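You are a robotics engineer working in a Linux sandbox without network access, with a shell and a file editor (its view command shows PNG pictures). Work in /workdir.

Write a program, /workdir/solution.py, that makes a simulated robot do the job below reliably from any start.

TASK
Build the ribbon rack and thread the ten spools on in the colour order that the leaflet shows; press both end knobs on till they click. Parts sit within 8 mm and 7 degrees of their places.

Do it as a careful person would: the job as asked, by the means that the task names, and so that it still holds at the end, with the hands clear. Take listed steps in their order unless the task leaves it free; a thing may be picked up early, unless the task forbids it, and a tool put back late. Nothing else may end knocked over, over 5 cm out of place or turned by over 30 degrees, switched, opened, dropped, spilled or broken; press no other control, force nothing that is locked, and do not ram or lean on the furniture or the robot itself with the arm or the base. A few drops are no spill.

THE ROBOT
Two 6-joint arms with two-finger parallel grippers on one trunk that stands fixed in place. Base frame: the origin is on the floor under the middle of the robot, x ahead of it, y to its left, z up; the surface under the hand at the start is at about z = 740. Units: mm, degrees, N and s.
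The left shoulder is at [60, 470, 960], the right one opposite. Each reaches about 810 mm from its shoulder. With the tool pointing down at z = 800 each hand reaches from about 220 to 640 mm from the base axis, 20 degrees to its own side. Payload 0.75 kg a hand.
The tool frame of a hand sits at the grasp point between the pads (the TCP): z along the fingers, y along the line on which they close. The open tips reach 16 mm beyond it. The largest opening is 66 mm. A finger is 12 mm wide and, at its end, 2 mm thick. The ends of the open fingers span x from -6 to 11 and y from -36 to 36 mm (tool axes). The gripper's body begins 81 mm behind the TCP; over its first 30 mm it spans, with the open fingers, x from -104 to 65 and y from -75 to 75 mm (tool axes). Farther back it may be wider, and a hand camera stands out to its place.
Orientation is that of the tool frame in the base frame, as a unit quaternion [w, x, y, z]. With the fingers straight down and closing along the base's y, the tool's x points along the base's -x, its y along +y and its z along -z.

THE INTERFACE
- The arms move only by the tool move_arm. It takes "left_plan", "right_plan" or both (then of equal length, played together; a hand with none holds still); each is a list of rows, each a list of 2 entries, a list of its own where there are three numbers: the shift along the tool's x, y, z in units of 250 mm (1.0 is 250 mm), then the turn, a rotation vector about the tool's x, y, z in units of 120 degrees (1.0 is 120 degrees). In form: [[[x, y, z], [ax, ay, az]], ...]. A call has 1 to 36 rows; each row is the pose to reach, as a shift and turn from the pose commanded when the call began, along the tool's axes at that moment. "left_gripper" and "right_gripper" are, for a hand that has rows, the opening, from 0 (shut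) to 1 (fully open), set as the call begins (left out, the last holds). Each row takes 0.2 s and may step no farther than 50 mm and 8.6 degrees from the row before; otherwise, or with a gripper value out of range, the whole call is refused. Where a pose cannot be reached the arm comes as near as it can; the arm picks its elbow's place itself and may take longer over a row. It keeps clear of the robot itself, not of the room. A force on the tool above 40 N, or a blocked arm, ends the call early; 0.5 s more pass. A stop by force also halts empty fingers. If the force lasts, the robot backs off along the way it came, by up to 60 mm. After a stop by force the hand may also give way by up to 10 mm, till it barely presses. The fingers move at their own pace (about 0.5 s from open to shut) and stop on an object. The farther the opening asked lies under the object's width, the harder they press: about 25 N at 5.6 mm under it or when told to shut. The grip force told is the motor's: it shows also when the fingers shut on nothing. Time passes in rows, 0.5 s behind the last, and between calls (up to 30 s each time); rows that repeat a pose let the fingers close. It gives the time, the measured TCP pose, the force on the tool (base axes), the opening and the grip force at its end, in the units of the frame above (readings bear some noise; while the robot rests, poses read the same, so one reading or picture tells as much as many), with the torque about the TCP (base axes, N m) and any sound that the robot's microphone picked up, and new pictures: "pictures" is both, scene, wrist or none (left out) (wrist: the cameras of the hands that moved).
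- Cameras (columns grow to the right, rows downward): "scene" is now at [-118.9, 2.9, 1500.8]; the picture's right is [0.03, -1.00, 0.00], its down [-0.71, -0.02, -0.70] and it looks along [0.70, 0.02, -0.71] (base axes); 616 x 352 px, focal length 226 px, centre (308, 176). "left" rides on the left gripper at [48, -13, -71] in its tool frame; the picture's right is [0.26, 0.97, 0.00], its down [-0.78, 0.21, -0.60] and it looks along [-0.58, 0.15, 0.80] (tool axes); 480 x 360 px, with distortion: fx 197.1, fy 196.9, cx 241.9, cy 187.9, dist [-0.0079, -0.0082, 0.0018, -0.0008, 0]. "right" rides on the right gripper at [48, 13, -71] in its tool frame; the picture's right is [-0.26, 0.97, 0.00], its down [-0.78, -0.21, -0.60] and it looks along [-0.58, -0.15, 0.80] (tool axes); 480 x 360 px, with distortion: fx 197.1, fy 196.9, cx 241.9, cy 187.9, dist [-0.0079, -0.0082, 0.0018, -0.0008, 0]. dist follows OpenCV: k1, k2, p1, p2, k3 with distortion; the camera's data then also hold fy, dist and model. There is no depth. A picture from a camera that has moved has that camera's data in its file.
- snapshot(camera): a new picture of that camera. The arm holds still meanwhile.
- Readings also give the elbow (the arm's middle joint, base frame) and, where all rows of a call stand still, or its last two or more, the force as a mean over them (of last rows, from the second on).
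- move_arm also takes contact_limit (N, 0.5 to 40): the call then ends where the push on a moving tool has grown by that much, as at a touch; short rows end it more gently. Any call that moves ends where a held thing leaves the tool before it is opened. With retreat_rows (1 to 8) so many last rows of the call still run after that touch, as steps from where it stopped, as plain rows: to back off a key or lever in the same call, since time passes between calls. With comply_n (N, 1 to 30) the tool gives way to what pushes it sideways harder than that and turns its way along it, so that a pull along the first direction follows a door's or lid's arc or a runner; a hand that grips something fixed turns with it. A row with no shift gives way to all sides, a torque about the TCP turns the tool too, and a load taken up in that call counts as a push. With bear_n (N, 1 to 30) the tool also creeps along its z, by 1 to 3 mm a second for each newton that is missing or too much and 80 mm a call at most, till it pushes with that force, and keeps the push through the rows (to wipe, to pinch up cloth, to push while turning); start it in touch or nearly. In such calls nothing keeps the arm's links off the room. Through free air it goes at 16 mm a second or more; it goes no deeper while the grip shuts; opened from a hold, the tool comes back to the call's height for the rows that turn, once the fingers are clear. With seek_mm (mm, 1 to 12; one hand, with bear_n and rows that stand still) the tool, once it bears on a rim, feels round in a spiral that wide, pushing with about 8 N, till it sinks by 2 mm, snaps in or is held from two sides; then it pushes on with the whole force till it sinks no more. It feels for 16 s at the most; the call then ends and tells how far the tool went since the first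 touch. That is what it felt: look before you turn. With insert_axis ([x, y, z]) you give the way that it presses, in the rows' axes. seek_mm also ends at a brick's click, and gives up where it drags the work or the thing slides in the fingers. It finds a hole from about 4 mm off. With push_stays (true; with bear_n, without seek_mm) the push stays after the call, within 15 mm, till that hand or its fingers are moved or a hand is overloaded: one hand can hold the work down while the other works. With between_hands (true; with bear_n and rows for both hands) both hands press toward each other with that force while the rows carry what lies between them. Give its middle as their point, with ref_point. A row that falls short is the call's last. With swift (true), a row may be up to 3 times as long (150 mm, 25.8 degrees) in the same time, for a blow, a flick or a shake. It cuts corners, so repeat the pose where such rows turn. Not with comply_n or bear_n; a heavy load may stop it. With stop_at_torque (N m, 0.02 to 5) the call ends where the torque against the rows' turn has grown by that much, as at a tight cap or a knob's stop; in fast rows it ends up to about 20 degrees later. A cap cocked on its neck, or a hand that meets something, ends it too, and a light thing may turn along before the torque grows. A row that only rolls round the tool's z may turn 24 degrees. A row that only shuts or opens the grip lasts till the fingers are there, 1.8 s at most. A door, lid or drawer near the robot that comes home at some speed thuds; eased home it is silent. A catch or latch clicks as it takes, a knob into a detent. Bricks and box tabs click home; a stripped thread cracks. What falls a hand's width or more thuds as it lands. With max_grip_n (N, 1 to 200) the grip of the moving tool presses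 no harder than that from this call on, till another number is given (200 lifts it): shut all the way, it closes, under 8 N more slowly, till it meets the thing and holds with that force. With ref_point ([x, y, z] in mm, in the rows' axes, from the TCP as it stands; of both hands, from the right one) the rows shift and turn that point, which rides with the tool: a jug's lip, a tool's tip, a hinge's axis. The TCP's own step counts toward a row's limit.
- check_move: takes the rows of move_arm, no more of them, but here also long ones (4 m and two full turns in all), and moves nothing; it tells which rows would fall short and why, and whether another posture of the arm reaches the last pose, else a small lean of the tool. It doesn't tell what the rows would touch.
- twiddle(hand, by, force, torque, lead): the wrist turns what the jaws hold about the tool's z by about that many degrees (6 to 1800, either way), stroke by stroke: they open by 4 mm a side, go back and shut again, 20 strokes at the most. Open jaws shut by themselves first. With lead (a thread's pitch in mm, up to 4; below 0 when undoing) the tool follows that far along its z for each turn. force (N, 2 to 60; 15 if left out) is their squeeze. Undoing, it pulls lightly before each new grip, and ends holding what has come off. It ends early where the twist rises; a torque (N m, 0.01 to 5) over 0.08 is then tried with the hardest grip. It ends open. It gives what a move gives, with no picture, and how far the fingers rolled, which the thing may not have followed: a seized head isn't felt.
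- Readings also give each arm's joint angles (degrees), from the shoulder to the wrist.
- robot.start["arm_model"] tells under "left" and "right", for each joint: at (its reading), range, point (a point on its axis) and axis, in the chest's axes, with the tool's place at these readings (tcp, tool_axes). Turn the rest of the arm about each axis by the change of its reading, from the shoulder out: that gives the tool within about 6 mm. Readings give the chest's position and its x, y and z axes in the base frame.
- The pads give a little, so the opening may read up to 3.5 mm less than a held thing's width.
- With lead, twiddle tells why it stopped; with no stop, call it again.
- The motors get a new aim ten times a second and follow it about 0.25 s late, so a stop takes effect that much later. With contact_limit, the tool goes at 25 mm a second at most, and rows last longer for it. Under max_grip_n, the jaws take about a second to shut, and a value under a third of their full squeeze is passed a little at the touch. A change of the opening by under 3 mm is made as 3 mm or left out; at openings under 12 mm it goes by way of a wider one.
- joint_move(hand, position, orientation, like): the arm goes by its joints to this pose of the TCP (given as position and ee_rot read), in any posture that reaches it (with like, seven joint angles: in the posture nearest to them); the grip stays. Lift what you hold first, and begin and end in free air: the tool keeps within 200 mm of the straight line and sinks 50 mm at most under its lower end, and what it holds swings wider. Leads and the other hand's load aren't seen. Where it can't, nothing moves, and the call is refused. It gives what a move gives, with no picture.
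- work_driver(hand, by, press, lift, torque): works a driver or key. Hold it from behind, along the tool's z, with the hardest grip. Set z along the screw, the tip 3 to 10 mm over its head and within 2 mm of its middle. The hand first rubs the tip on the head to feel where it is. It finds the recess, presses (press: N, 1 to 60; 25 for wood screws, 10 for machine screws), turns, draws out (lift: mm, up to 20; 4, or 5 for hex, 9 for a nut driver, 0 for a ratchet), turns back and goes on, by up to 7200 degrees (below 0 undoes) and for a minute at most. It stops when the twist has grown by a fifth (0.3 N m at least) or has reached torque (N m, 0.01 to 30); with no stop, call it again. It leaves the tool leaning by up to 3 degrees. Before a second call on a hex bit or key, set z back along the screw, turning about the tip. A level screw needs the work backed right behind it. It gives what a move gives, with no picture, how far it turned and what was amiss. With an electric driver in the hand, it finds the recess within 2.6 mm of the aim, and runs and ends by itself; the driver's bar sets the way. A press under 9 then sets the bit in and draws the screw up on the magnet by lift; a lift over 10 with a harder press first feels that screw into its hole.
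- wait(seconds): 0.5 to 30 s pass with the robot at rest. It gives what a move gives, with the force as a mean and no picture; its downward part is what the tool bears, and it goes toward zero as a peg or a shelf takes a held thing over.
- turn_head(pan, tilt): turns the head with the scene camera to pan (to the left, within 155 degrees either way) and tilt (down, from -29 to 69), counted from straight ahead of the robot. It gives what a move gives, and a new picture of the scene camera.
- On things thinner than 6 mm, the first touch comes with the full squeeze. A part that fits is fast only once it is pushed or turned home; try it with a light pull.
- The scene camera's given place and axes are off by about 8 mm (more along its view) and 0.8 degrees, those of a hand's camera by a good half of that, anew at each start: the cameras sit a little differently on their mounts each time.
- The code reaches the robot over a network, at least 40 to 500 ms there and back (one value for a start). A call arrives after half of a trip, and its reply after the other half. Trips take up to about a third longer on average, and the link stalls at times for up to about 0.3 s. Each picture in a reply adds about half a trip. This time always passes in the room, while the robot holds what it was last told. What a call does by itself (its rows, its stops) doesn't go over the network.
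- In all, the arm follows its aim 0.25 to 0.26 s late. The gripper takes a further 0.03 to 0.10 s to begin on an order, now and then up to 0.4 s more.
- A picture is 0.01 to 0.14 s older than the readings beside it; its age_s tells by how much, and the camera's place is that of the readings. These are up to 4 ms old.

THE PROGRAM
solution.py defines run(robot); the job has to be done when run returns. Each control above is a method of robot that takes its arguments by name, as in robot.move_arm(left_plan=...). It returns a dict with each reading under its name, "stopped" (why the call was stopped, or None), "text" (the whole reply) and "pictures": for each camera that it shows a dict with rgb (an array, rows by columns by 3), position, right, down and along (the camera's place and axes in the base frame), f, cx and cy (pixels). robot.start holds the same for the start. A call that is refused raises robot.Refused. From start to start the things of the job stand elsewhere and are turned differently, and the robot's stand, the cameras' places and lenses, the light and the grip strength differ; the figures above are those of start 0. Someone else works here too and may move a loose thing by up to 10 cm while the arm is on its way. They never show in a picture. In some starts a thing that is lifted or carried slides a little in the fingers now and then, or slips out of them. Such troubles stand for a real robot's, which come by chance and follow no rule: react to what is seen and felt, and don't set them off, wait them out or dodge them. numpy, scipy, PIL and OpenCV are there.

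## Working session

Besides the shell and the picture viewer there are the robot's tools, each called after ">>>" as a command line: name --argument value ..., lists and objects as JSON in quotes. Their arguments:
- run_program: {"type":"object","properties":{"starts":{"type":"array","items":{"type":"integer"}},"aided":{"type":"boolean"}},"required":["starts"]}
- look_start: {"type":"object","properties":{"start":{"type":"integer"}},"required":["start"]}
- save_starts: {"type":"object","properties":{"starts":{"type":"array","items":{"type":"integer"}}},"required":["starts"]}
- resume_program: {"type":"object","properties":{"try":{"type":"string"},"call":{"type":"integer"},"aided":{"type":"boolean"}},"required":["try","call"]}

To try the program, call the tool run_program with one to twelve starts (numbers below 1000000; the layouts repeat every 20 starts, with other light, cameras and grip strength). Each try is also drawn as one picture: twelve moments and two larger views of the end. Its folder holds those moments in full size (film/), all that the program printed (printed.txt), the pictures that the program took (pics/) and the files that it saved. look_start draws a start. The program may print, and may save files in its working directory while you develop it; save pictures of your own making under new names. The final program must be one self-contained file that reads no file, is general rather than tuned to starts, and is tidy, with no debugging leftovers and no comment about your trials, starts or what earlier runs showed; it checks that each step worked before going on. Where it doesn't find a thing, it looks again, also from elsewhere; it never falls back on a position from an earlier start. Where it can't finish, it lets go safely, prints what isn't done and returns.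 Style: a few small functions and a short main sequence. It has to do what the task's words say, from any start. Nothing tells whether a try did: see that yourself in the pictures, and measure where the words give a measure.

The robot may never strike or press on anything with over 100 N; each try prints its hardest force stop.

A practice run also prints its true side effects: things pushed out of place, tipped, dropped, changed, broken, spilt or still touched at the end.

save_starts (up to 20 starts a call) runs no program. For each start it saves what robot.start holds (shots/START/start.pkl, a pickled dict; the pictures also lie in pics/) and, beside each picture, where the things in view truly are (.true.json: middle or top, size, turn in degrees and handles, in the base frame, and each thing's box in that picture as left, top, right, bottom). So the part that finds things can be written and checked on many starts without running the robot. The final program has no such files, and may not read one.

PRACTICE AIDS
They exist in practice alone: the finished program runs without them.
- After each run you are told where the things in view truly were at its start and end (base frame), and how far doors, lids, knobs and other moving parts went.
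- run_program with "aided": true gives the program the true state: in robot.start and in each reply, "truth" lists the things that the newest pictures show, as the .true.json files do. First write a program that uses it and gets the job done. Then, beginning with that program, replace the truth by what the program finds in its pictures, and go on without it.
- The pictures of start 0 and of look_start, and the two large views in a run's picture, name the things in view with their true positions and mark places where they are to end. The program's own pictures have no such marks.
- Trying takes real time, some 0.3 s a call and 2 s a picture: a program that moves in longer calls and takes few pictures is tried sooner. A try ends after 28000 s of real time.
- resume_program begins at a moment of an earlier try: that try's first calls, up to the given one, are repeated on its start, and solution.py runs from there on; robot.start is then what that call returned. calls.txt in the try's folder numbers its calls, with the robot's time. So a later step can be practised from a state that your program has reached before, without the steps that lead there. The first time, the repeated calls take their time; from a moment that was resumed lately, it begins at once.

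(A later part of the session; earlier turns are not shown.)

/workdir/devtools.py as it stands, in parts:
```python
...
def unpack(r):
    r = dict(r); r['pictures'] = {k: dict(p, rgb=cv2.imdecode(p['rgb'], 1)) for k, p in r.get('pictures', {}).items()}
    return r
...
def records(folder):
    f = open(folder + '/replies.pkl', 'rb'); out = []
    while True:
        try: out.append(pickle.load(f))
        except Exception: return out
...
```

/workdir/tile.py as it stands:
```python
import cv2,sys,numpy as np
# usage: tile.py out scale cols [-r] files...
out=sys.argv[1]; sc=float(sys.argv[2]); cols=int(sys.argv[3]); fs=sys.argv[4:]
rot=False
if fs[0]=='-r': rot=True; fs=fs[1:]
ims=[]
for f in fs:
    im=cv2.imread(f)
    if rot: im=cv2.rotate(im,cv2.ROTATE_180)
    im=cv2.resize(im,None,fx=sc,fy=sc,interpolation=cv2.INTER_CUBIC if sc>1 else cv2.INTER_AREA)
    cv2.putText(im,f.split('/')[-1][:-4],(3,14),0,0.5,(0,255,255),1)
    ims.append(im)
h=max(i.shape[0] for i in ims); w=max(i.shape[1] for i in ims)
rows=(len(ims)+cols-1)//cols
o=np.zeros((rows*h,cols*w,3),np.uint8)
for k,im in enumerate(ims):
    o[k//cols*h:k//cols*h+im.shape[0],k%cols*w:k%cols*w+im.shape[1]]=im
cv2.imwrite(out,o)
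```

```bash
cd /workdir && cat runs/010_start0/log.txt | cut -c1-220
```

```text
   [2] l n19 miss [-0.6  0.7 -0.4] q [  0. -15. 105.  -0.  85.   0.] F [ 7.  -2.2  2.2] open 66.1
   [4] r n24 miss [-0.1 -0.5  0. ] q [ -0. -15. 105.   0.  85.  -0.] F [8.1 1.9 2.3] open 66.1
[5] head camera 0.4s kit:1713/0.84/0.58 green:27/0.70/0.19!
   [6] r n33 miss [-0.6 -1.2 -2.3] q [ 84.  16. 108. -43.  51. 125.] F [-0.1  0.4  3.4] open 66.1
[6] right camera 0.5s kit:1138/0.78/0.66
   [7] r n11 miss [-2.3 -1.3  0.2] q [ 55.  15.  90. -10.  56. 121.] F [-2.6 -1.1 -4.9] open 66.1
[7] right camera 0.4s kit:667/0.90/0.80
   [8] r n11 miss [ 0.4 -2.7 -1.6] q [ 31.  27.  73.  28.  73. 143.] F [-10.   -6.3  -2.3] open 66.1
[8] right camera 0.2s kit:883/0.85/0.78
   [9] r n28 miss [-1.   0.6 -0.8] q [  0. -15. 105.  -0.  85.   0.] F [6.6 2.1 3.1] open 66.1
   [10] l n21 miss [-1.3  0.8 -0.8] q [-51.  21.  78.  -0.  81. -51.] F [-6.   7.8 -1.6] open 66.1
[10] left camera 0.5s kit:987/0.91/0.78
   [11] l n17 miss [-0.2 -0.3 -3.2] q [ -3.  24.  83. -34.  91. -89.] F [-0.6  0.2  1.6] open 66.1
[11] left camera 0.3s kit:650/0.77/0.47
   [12] l n19 miss [ 0.1 -1.4  0. ] q [ -47.   40.   58.   26.   89. -143.] F [-9.6 10.3 -2.1] open 66.1
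[12] left camera 0.1s kit:586/0.69/0.68
   [13] l n31 miss [-0.6 -0.4  0.1] q [  15.   -5.  129.  -56.   51. -100.] F [ 7.   0.4 -1. ] open 66.1
[13] left camera 0.3s kit:1277/0.67/0.53 green:24/0.96/0.13! orange:40/0.38/0.23! purple:22/1.00/0.13! teal:35/0.60/0.20! yellow:25/0.92/0.20! blue:25/0.68/0.21! red:25/0.76/0.21!
[14] left camera 0.3s kit:953/0.88/0.70 green:24/0.88/0.14! orange:40/0.47/0.24! purple:22/0.86/0.19! teal:34/0.62/0.19! yellow:25/0.64/0.20! blue:25/0.48/0.25! red:25/0.64/0.22! pink:18/0.22/0.29!
## checkpoint survey call 14
== pick upright
   [15] r n1 miss [-1.1 -0.9 -0.2] q [ -0. -15. 105.  -0.  85.   0.] F [-1.2  0.9 -4.9] open 66.1
   [16] l n24 miss [-0.1  0.7  0.1] q [-27.  29.  81.  -2.  72. -23.] F [-9.3  5.1  0. ] open 66.1
[16] left camera 0.1s kit:349/0.85/0.66 upright:79/1.00/0.93
   [17] l n4 miss [-0.7  2.5 -1.6] q [-27.  33.  85.  -1.  65. -23.] F [ 0.3 -1.3  3.4] open 61.9
[17] left camera 0.1s kit:267/0.90/0.59 upright:74/0.99/0.90
   [18] l n2 miss [ 0.2 -0.7 -1.7] q [-27.  35.  85.  -2.  62. -23.] F [0.7 0.8 2.6] open 61.9
   [19] l n1 miss [0.9 0.1 1.2] q [-27.  35.  85.  -2.  62. -23.] F [ 1.6 -0.1  3.5] open 61.9
   [20] l n1 miss [-0.3  0.6  0.1] q [-27.  35.  86.  -1.  62. -23.] F [ 2.7 -1.7  2. ] open 61.9
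   [22] l n5 miss [-0.8 -0.4 -4.2] q [-27.  31.  83.  -1.  69. -23.] F [ 1.7  0.4 -8.8] open 41.8
[22] left camera 0.3s kit:145/0.86/0.39 upright:48/0.90/0.56
grip [  -0.78   -1.03   73.8  -179.71    0.38   -0.66]
   [24] l n29 miss [-0.3 -1.9 -1.5] q [-36.  40.  67.  -1.  74. 147.] F [-6.5  4.4 -1.6] open 41.8
[24] left camera 0.2s kit:175/0.88/0.44 upright:52/0.90/0.37
[-0.96 -2.8  41.69  0.04 -0.08  0.21]
   [25] r n28 miss [-1.1  1.6  0.8] q [ 52.  40.  82.  43.  18. -75.] F [-6.6 -7.3  3.7] open 66.1
[25] right camera 0.3s kit:278/0.90/0.74 upright:121/0.74/0.63
[-1.25 -3.65 41.5  -0.35 -0.08  0.2 ]
   [26] l n2 miss [-1.4  2.4 -4.2] q [-36.  41.  69.  -1.  73. 148.] F [ 0.7 -1.9  3.6] open 41.8
   [27] l n1 miss [-0.6  1.9 -1.7] q [-36.  41.  68.  -1.  73. 148.] F [ 0.5 -0.5 -7.7] open 41.8
   [28] l n1 miss [0.1 0.5 0.5] q [-36.  40.  68.  -1.  74. 148.] F [-0.5  2.4 -7.2] open 41.8
[29] left camera 0.2s kit:171/0.80/0.75 upright:55/0.93/0.87 purple:16/0.88/0.18!
[ 0.2   1.02 32.58  0.3  -0.04 -0.11]
[30] right camera 0.1s kit:274/0.81/0.77 upright:128/0.54/0.65
[ 0.56  1.08 32.66  0.41  0.07 -0.13]
   [31] l n1 miss [-1.1 -1.  -1.7] q [-36.  40.  68.  -1.  73. 148.] F [10.7 -7.8 -5. ] open 41.8
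   [32] l n1 miss [-2.  -0.2 -2.4] q [-36.  40.  69.  -2.  73. 148.] F [12.7 -9.7 -5.9] open 41.8
   [33] l n1 miss [-0.4 -0.3  0.6] q [-36.  40.  68.  -1.  73. 148.] F [-0.3 -1.  -8.7] open 41.8
   [34] l n1 miss [ 0.8 -1.3  0.6] q [-36.  40.  68.  -2.  73. 148.] F [-2.3  1.3 -2.5] open 41.8
   [35] l n1 miss [-0.4  0.5 -0.9] q [-36.  40.  69.  -1.  73. 148.] F [-10.    6.3  -1.9] open 41.8
   [36] l n1 miss [-0.2  0.6 -0.9] q [-36.  40.  68.  -1.  73. 148.] F [-9.2  6.  -2.9] open 41.8
   [37] l n1 miss [-0.2  0.6 -1.4] q [-36.  41.  68.  -1.  73. 148.] F [-11.    7.2  -1.7] open 41.8
[38] left camera 0.2s kit:163/0.82/0.73 upright:55/0.91/0.80 purple:16/0.81/0.23!
[-0.54  0.8  30.84  0.13  0.3   0.02]
[39] right camera 0.1s kit:251/0.50/0.69 upright:123/0.57/0.52
[-0.35  0.68 30.85  0.17  0.35 -0.01]
## checkpoint above call 39
```

```bash
cd /workdir && python tile.py view/a.png 0.8 2 runs/010_start0/ov/0{17,22,25,29,30,39}.jpg
```

```text
(no output)
```

View /workdir/view/a.png

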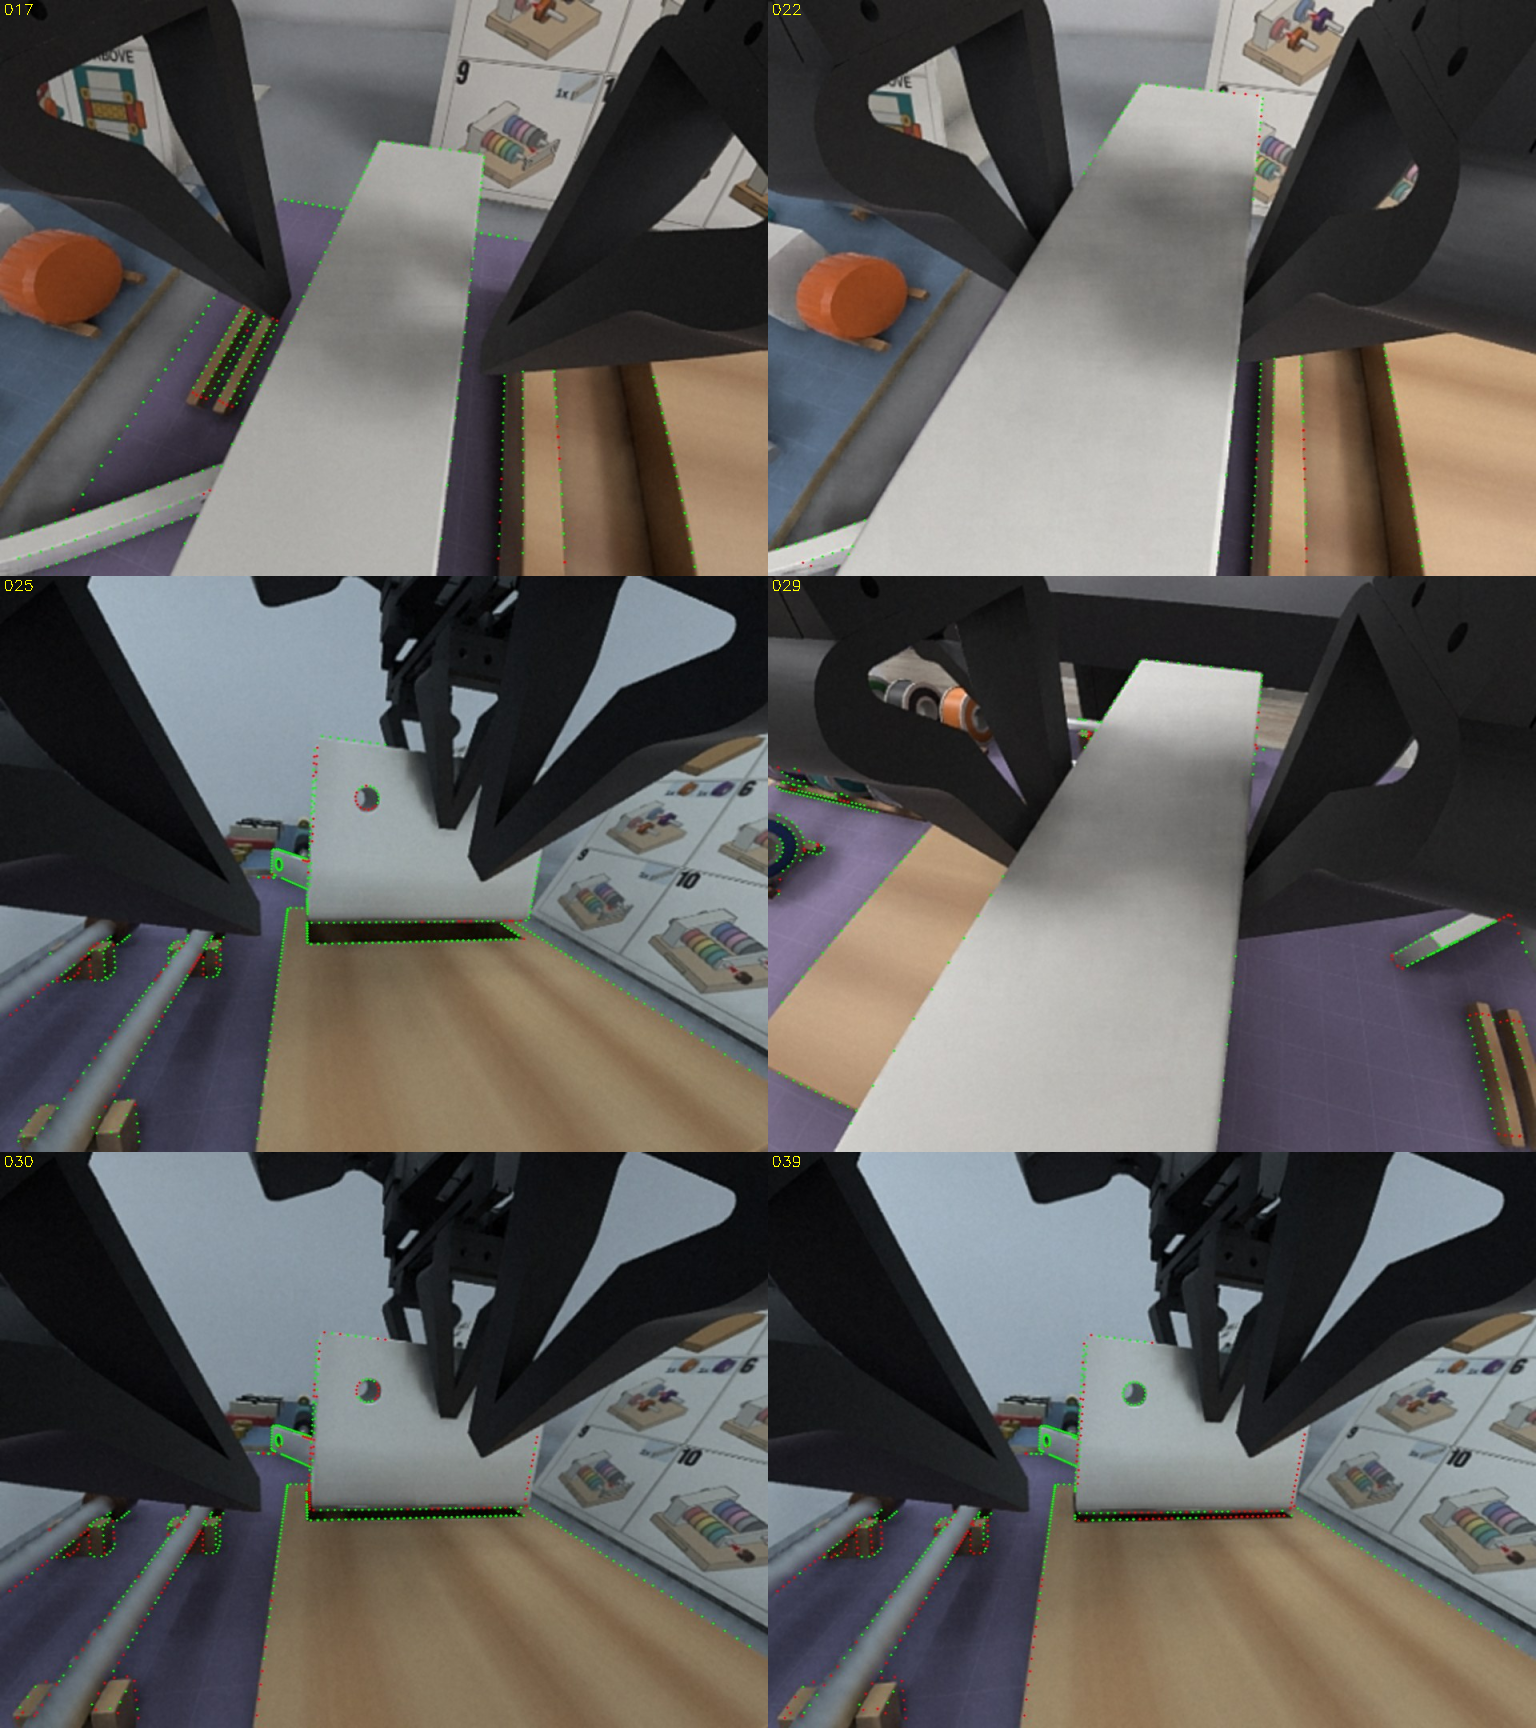

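```bash
cd /workdir && python - <<'E'
from devtools import *
R=records('runs/010_start0')
def im(k,s): return unpack(R[k][2])['pictures'][s]['rgb']
for k in (25,30,39): print(k,R[k][2]['pictures']['right']['position'],R[k][2]['pictures']['right']['along'])
a,b,c=[cv2.rotate(im(k,'right'),cv2.ROTATE_180) for k in (25,30,39)]
g=lambda x: cv2.cvtColor(x,cv2.COLOR_RGB2GRAY).astype(np.float32)
for name,(x0,x1,y0,y1) in dict(rests=(0,110,280,360),base=(150,200,240,350),leaflet=(380,480,140,280),far=(140,190,140,185)).items():
    w=cv2.createHanningWindow((x1-x0,y1-y0),cv2.CV_32F)
    print(name,[np.round(cv2.phaseCorrelate(g(p)[y0:y1,x0:x1].copy(),g(q)[y0:y1,x0:x1].copy(),w)[0],2) for p,q in ((a,b),(b,c))])
o=np.vstack([cv2.resize(x[195:245,170:350,::-1],None,fx=6,fy=6,interpolation=cv2.INTER_CUBIC) for x in (a,b,c)])
cv2.imwrite('view/a.png',(255*(o/255.)**.6).astype(np.uint8))
for k in range(24,40):
    r=R[k][2]; print(k,R[k][0],r.get('time'),r.get('left_position'),r.get('right_position'),r.get('left_contact_force'))
E
```

```text
25 [390.2 -31.8 863.2] [ 0.29  0.95 -0.14]
30 [390.5 -31.2 863.1] [ 0.29  0.95 -0.14]
39 [390.7 -30.3 863.2] [ 0.29  0.95 -0.14]
rests [array([-2.71,  1.71]), array([-1.28,  1.95])]
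base [array([ 0.02, -6.13]), array([-0.74, -3.11])]
leaflet [array([0.82, 0.89]), array([0.61, 0.93])]
far [array([0.05, 0.82]), array([-0.12,  0.79])]
24 move_arm 94.1 [474.5, 158.4, 863.6] [357.7, -471.2, 1069.5] [-6.5, 4.4, -1.6]
25 move_arm 101.0 [474.3, 158.4, 863.0] [415.9, 50.0, 849.4] [-5.1, 3.6, -2.1]
26 move_arm 102.7 [475.0, 164.0, 850.5] [416.1, 50.5, 849.4] [0.7, -1.9, 3.6]
27 move_arm 103.7 [475.8, 163.5, 852.9] [416.2, 50.5, 849.2] [0.5, -0.5, -7.7]
28 move_arm 104.8 [476.5, 162.1, 855.1] [416.2, 50.7, 849.3] [-0.5, 2.4, -7.2]
29 snapshot None None None None
30 snapshot None None None None
31 move_arm 107.1 [474.8, 160.5, 853.2] [416.3, 51.0, 849.5] [10.7, -7.8, -5.0]
32 move_arm 108.2 [473.9, 161.3, 852.5] [416.3, 51.1, 849.6] [12.7, -9.7, -5.9]
33 move_arm 109.2 [475.5, 161.2, 855.4] [416.3, 51.2, 849.6] [-0.3, -1.0, -8.7]
34 move_arm 110.2 [476.7, 160.2, 855.4] [416.4, 51.3, 849.6] [-2.3, 1.3, -2.5]
35 move_arm 111.2 [475.5, 162.0, 853.9] [416.4, 51.4, 849.7] [-10.0, 6.3, -1.9]
36 move_arm 112.3 [475.7, 162.1, 853.9] [416.4, 51.5, 849.7] [-9.2, 6.0, -2.9]
37 move_arm 113.3 [475.7, 162.1, 853.5] [416.4, 51.6, 849.7] [-11.0, 7.2, -1.7]
38 snapshot None None None None
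39 snapshot None None None None
```

View /workdir/view/a.png

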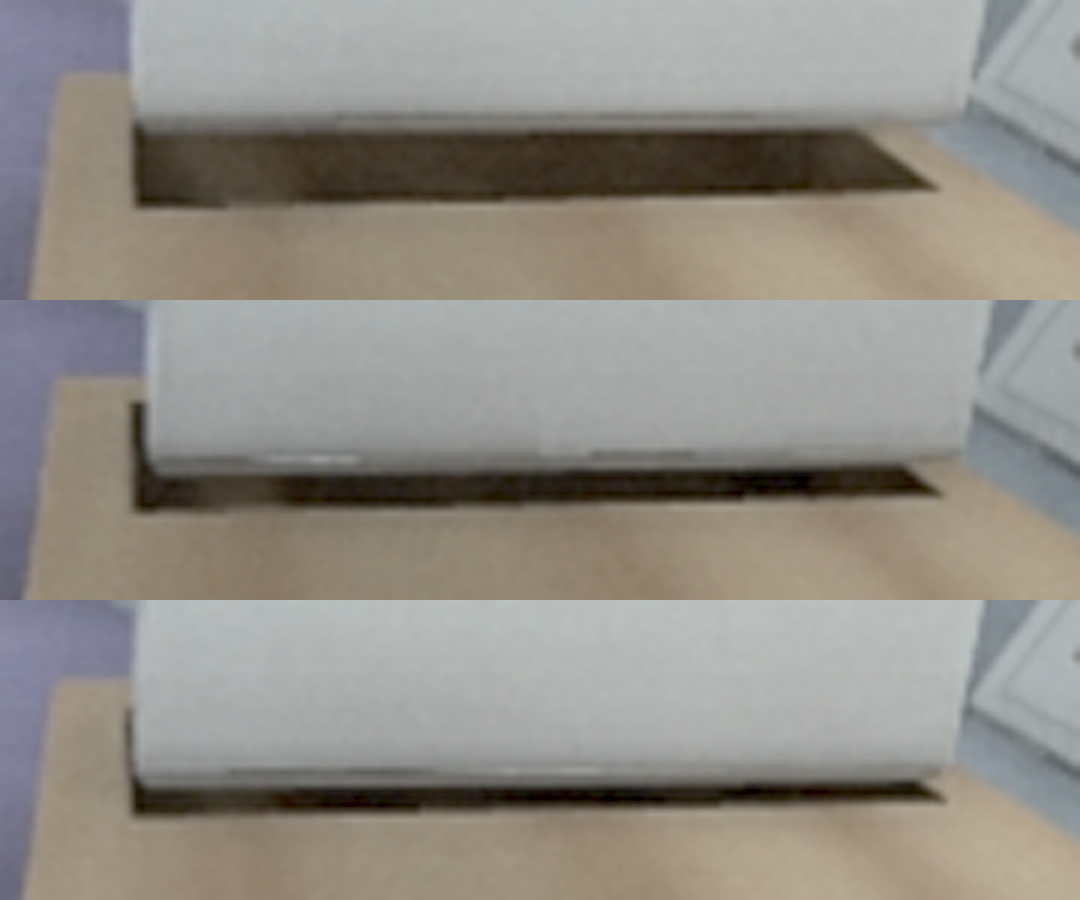

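```bash
cd /workdir && ls && wc -l src/*.py && cat src/a_shapes.py
```

```text
__pycache__
armdata.pkl
ba.pkl
base0.py
build.sh
dev.py
devtools.py
main.py
pics
plot.py
pnp0.py
poses0.pkl
replay.py
runs
shots
solution.py
src
start0
t1.py
t10.py
t11.py
t12.py
t2.py
t2.txt
t3.py
t4.py
t5.py
t6.py
t7.py
t8.py
t9.py
tile.py
view
vis0.py
  295 src/a_shapes.py
   93 src/b_belief.py
  286 src/c_vision.py
  190 src/d_arm.py
   87 src/e_parts.py
  152 src/f_bench.py
   87 src/g_handling.py
   27 src/z_main.py
 1217 total
"""Builds the ribbon rack of the leaflet with two arms.

The kit, its parts and both arms form one tree of frames. A Kalman filter fits the edges of their
models to the hand cameras' pictures, which also calibrates the arms. A planner picks hand and grasp
for each part, and each step is checked in new pictures. Units are mm, degrees and N.
"""
import functools
import itertools

import cv2
import numpy as np
from numpy.linalg import inv, norm, solve
from scipy.linalg import block_diag
from scipy.spatial import ConvexHull
from scipy.spatial.transform import Rotation

# ---------------------------------------------------------------- poses

X, Y, Z = np.eye(3)


def pose(place=(0, 0, 0), turn=(0, 0, 0)):
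    """4 x 4 pose(s) from place(s) and rotation vector(s)."""
    place, turn = np.broadcast_arrays(np.asarray(place, float), np.asarray(turn, float))
    T = np.zeros(place.shape[:-1] + (4, 4))
    matrices = Rotation.from_rotvec(np.radians(turn).reshape(-1, 3)).as_matrix()
    T[..., :3, :3] = matrices.reshape(place.shape + (3,))
    T[..., :3, 3] = place
    T[..., 3, 3] = 1
    return T


def stepped(steps):
    """Pose(s) from shift and turn in one vector."""
    return pose(steps[..., :3], steps[..., 3:])


def turned(axis, angles):
    return pose(turn=np.multiply.outer(angles, axis))


def placed(T, points):
    return points @ np.swapaxes(T[..., :3, :3], -1, -2) + T[..., None, :3, 3]


def gap(A, B):
    """Shift and turn from B to A, along the axes of B."""
    D = inv(B) @ A
    return np.r_[D[:3, 3], Rotation.from_matrix(D[:3, :3]).as_rotvec(degrees=True)]


def unit(v):
    return v / np.maximum(norm(v, axis=-1, keepdims=True), 1e-9)


def angle(a, b):
    return np.degrees(np.arccos(np.clip(np.sum(unit(a) * unit(b), -1), -1, 1)))


def twists(T):
    """The world twists (6 x 6, mm and rad) of unit shifts and turns along a frame's own axes."""
    R, spin = T[:3, :3], np.radians(T[:3, :3])
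    return np.block([[R, np.cross(T[:3, 3], spin.T).T], [np.zeros((3, 3)), spin]])


# ---------------------------------------------------------------- shapes

# Each paint: mean and spread of log(red / green), log(blue / green) and log brightness.
PAINTS = {
    "any": (0, 0, 0, 9, 9, 9),
    "mat": (.09, .22, 0, .03, .05, .45),
    "wood": (.22, -.29, .1, .06, .09, .55),
    "slot": (.27, -.32, -.3, .06, .09, .5),
    "white": (.02, -.02, .4, .04, .05, .45),
    "hole": (.03, -.03, -.5, .2, .2, .8),
    "steel": (.01, .02, .35, .05, .07, .6),
    "brown": (.29, -.19, -.5, .07, .09, .45),
    "card": (.03, -.02, .4, .07, .08, .6),
    "hand": (0, 0, -1, .1, .1, .6),
    "red": (.95, .03, -.3, .28, .1, .55),
    "orange": (.54, -.68, 0, .12, .25, .55),
    "yellow": (.13, -.95, .15, .07, .3, .6),
    "green": (-.58, -.53, -.1, .17, .16, .55),
    "teal": (-.75, .04, -.1, .25, .06, .55),
    "blue": (-.38, .55, -.1, .16, .14, .55),
    "purple": (.38, .64, -.1, .12, .15, .55),
    "pink": (.49, .28, .3, .11, .07, .55),
    "grey": (-.02, .04, .2, .045, .05, .45),
    "black": (0, .04, -.75, .06, .07, .45),
}
PAINT = {name: k for k, name in enumerate(PAINTS)}
PAINT_MEAN, PAINT_SPREAD = np.hsplit(np.array(list(PAINTS.values()), float), 2)


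class Shape:
    def __init__(self, paint, corners):
        self.paint, self.corners = PAINT[paint], np.array(corners, float)
        self.middle = (self.corners.min(0) + self.corners.max(0)) / 2
        self.bound = norm(self.corners - self.middle, axis=1).max()


class Block(Shape):
    """A convex polyhedron. Its edges carry a sample every `pitch` mm, or none."""

    def __init__(self, paint, corners, pitch=4):
        super().__init__(paint, corners)
        hull = ConvexHull(self.corners)
        self.planes = np.unique(hull.equations.round(6), axis=0)
        self.points, self.tangents = np.zeros((2, 0, 3))
        for face, others in enumerate(hull.neighbors if pitch else []):
            for k, other in enumerate(others):
                if face < other and hull.equations[face, :3] @ hull.equations[other, :3] < .95:
                    a, b = self.corners[np.delete(hull.simplices[face], k)]
                    count = int(norm(b - a) / pitch) + 1
                    along = (np.arange(count)[:, None] + .5) / count
                    self.points = np.vstack([self.points, a + along * (b - a)])
                    self.tangents = np.vstack([self.tangents, [unit(b - a)] * count])

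    def edges(self, eye):
        return self.points, self.tangents

    def hit(self, eye, rays):
        """How far each ray goes to this shape, and which face it meets."""
        slope = rays @ self.planes[:, :3].T + 1e-12
        reach = -(self.planes[:, :3] @ eye + self.planes[:, 3]) / slope
        entries = np.where(slope < 0, reach, -np.inf)
        enter, leave = entries.max(1), np.where(slope > 0, reach, np.inf).min(1)
        return np.where((enter > 0) & (enter < leave), enter, np.inf), entries.argmax(1)

    def distance(self, points):
        return (points @ self.planes[:, :3].T + self.planes[:, 3]).max(-1)


class Drum(Shape):
    """A cylinder whose axis runs along y."""

    def __init__(self, paint, radius, ends, x=0., z=0.):
        self.radius, self.ends, self.axis = radius, ends, np.array([x, 0, z])
        ring = turned(Y, np.linspace(0, 360, int(12 + radius), endpoint=False))[:, :3, 0]
        super().__init__(paint, np.vstack([self.axis + radius * ring + y * Y for y in ends]))
        self.tangents = np.tile(np.cross(ring, Y), (2, 1))
        self.stations = np.linspace(*ends, int((ends[1] - ends[0]) / 3) + 2)[1:-1, None] * Y

    def edges(self, eye):
        out = (eye - self.axis) * (1, 0, 1)
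        lean = min(self.radius / norm(out), 1)
        sides = [unit(out) * lean + np.cross(unit(out), Y) * s * np.sqrt(1 - lean ** 2) for s in (1, -1)]
        points = np.vstack([self.corners] + [self.axis + self.radius * s + self.stations for s in sides])
        return points, np.vstack([self.tangents, np.tile(Y, (2 * len(self.stations), 1))])

    def hit(self, eye, rays):
        flat, start = rays[:, ::2], (eye - self.axis)[::2]
        square = (flat ** 2).sum(1) + 1e-12
        middle = -(flat @ start) / square
        half = middle ** 2 - (start @ start - self.radius ** 2) / square
        chord = np.sqrt(np.maximum(half, 0))
        caps = np.sort((np.array(self.ends) - eye[1]) / (rays[:, 1:2] + 1e-12), 1)
        enter, leave = np.maximum(middle - chord, caps[:, 0]), np.minimum(middle + chord, caps[:, 1])
        return np.where((half > 0) & (enter > 0) & (enter < leave), enter, np.inf), enter == caps[:, 0]

    def distance(self, points):
        out = norm((points - self.axis)[..., ::2], axis=-1) - self.radius
        return np.maximum(out, np.maximum(self.ends[0] - points[..., 1], points[..., 1] - self.ends[1]))


def box(paint, x, y, z, pitch=4):
    return Block(paint, list(itertools.product(x, y, z)), pitch)


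def around(middle, half):
    return middle - half, middle + half


def loft(paint, sections, pitch=None):
    """A block through rectangles, each given as (z, x range, y range)."""
    return Block(paint, [(x, y, z) for z, xs, ys in sections for x in xs for y in ys], pitch)


# ---------------------------------------------------------------- the kit

# The kit's frame lies on the mat under the middle of the slot; y runs along the rods to their heads.
TABLE_HEIGHT, MAT_THICKNESS = 740, 9
MAT = (-224.8, 134.2), (-351, 212.6)
BASE, BASE_TOP = ((-83.8, 83.8), (-152.9, 34.8)), 27.4
SLOT, SLOT_FLOOR = (around(0, 70.55), around(0, 21.35)), 8
SPOOL_RAILS = {-170: (-337, -189.2), -87: (-337, -189.2), -4: (-337, -245), 79: (-337, -245)}
ROD_RESTS = [(x, y) for x in (-133.4, -189.4) for y in (-104.2, -1)]
HOLES, HOLE_HEIGHT, UPRIGHT_HALF = (-43, 43), 69.2, 21
ROD_LENGTH, HEAD_LENGTH, SPOOL_WIDTH = 169.7, 19, 20

# The leaflet's colours, from the upright outward: on the near rod and on the far rod.
COLOUR_ORDER = [("red", "blue"), ("orange", "purple"), ("yellow", "pink"), ("green", "grey"), ("teal", "black")]

# Where the kit's rails hold each part, which is where it is looked for first.
SPOOL_HOMES = {"green": (-170, -319), "black": (-170, -263), "orange": (-170, -207), "purple": (-87, -319),
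               "teal": (-87, -263), "grey": (-87, -207), "yellow": (-4, -319), "blue": (-4, -263),
               "red": (79, -319), "pink": (79, -263)}
ROD_HOMES = [(-133.4, 21.3, 18), (-189.4, 21.3, 18)]
KNOB_HOMES = [(-150.2, 109.2, 11.9), (-150.2, 172.2, 11.9)]
UPRIGHT_HOME, TIE_HOME = (4.8, 93.2, 0), (4.8, 176, 16)


def kit_shapes():
    shapes = [box("mat", *MAT, (-.1, 0), 6), box("wood", *BASE, (0, BASE_TOP)),
              box("slot", *SLOT, around(BASE_TOP, .02))]
    for side in (1, -1):
        shapes += [box("wood", around(x + side * 18.6, 2.9), y, (0, 5.2)) for x, y in SPOOL_RAILS.items()]
        shapes += [box("wood", around(x + side * 8.85, 3.45), around(y, 4.8), (0, 17.8)) for x, y in ROD_RESTS]
        shapes += [box("wood", around(KNOB_HOMES[0][0] + side * 12.55, 2.85), (86, 195.6), (0, 4)),
                   box("wood", around(TIE_HOME[0], 25), around(TIE_HOME[1] + side * 7.55, 2.95), (0, 7.9))]
    return shapes


def room_shapes():
    """What the hands keep clear of besides the kit: the table, the leaflets and the kits next to this one."""
    return [box("any", (-260, 400), (-900, 700), (-60, -MAT_THICKNESS), None),
            loft("any", [(-9, (158, 260), (-900, 700)), (215, (200, 260), (-900, 700))]),
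            box("any", (-180, 160), (290, 700), (-9, 50), None), box("any", (-180, 160), (-900, -420), (-9, 30), None)]


def within(points, ranges):
    return np.all([(low < points[:, k]) & (points[:, k] < high) for k, (low, high) in enumerate(ranges)], axis=0)


def upright_shapes():
    return [box("white", around(0, 69.9), around(0, 20.9), (0, 96.9))] + [
        Drum("hole", 6.2, around(0, 20.92), x, HOLE_HEIGHT) for x in HOLES]


def tie_shapes():
    return [box("white", around(0, 60), around(0, 3.8), around(0, 15.9))] + [
        Drum("hole", 7.3, around(0, 3.82), x) for x in HOLES]


def rod_shapes():
    return [Drum("steel", 5.5, (-167.7, 0)), Drum("brown", 11.9, (0, 16.8))]


def knob_shapes():
    return [Drum("brown", 11.9, (-7.7, 9.8)), Drum("hole", 7, (7, 9.82))]


def spool_shapes(colour):
    return [Drum(colour, 22.7, around(0, 8.5)), Drum("card", 24, (-10.1, -8.5)), Drum("card", 24, (8.5, 10.1)),
            Drum(colour, 19.9, around(0, 10.12)), Drum("card", 12, around(0, 10.14)),
            Drum("hole", 8.8, around(0, 10.16))]


# A finger's cross-sections in the tool frame, with y counted outward from its pad.
FINGER = [(16, (-4, 7), (0, 2)), (-20, (-17, 18), (1, 15)), (-55, (-30, 28), (4, 23)), (-81, (-25, 25), (4, 23))]


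@functools.cache
def hand_shapes(opening):
    shapes = [box("hand", (-36, 22), around(0, 75), (-110, -81), None),
              box("hand", (-38, 30), around(0, 30), (-225, -110), None),
              box("hand", (-115, -58), around(0, 22), (-148, -88), None),
              box("hand", (40, 66), around(0, 30), (-100, -76), None)]
    for side in (1, -1):
        sections = [(z, x, side * np.add(y, opening / 2)) for z, x, y in FINGER]
        shapes += [loft("hand", sections[:2]), loft("hand", sections[1:])]
    return shapes


def cast(shapes, eye, rays):
    """For each unit ray: how far it goes to the nearest shape, the paint there and a number for the face."""
    reach, paint, face = np.full(len(rays), np.inf), np.zeros(len(rays), int), np.zeros(len(rays), int)
    for shape in shapes:
        toward = shape.middle - eye
        clear = toward @ toward - shape.bound ** 2
        near = np.flatnonzero(rays @ toward > (np.sqrt(clear) if clear > 0 else -np.inf))
        if len(near):
            length, side = shape.hit(eye, rays[near])
            first = length < reach[near]
            near = near[first]
            reach[near], paint[near], face[near] = length[first], shape.paint, side[first]
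    return reach, paint, face


def skin(shapes, pitch):
    """Points on the outside of some shapes, the way that each faces and its paint."""
    corners = np.vstack([shape.corners for shape in shapes])
    low, size = corners.min(0), np.ptp(corners, axis=0)
    counts = np.maximum(np.round(size / pitch), 2)
    grid = np.array(list(itertools.product(*[(np.arange(n) + .5) / n for n in counts]))) * size + low
    found = []
    for axis, side in itertools.product(range(3), (1, -1)):
        outward = side * np.eye(3)[axis]
        eye = low + size / 2 + 1e5 * outward
        rays = unit(grid[grid[:, axis] == grid[0, axis]] - eye)
        reach, paint, _ = cast(shapes, eye, rays)
        met = np.isfinite(reach)
        area = np.prod(np.delete(size / counts, axis))
        found.append((eye + rays[met] * reach[met, None], np.tile(area * outward, (met.sum(), 1)), paint[met]))
    return [np.concatenate(column) for column in zip(*found)]
```

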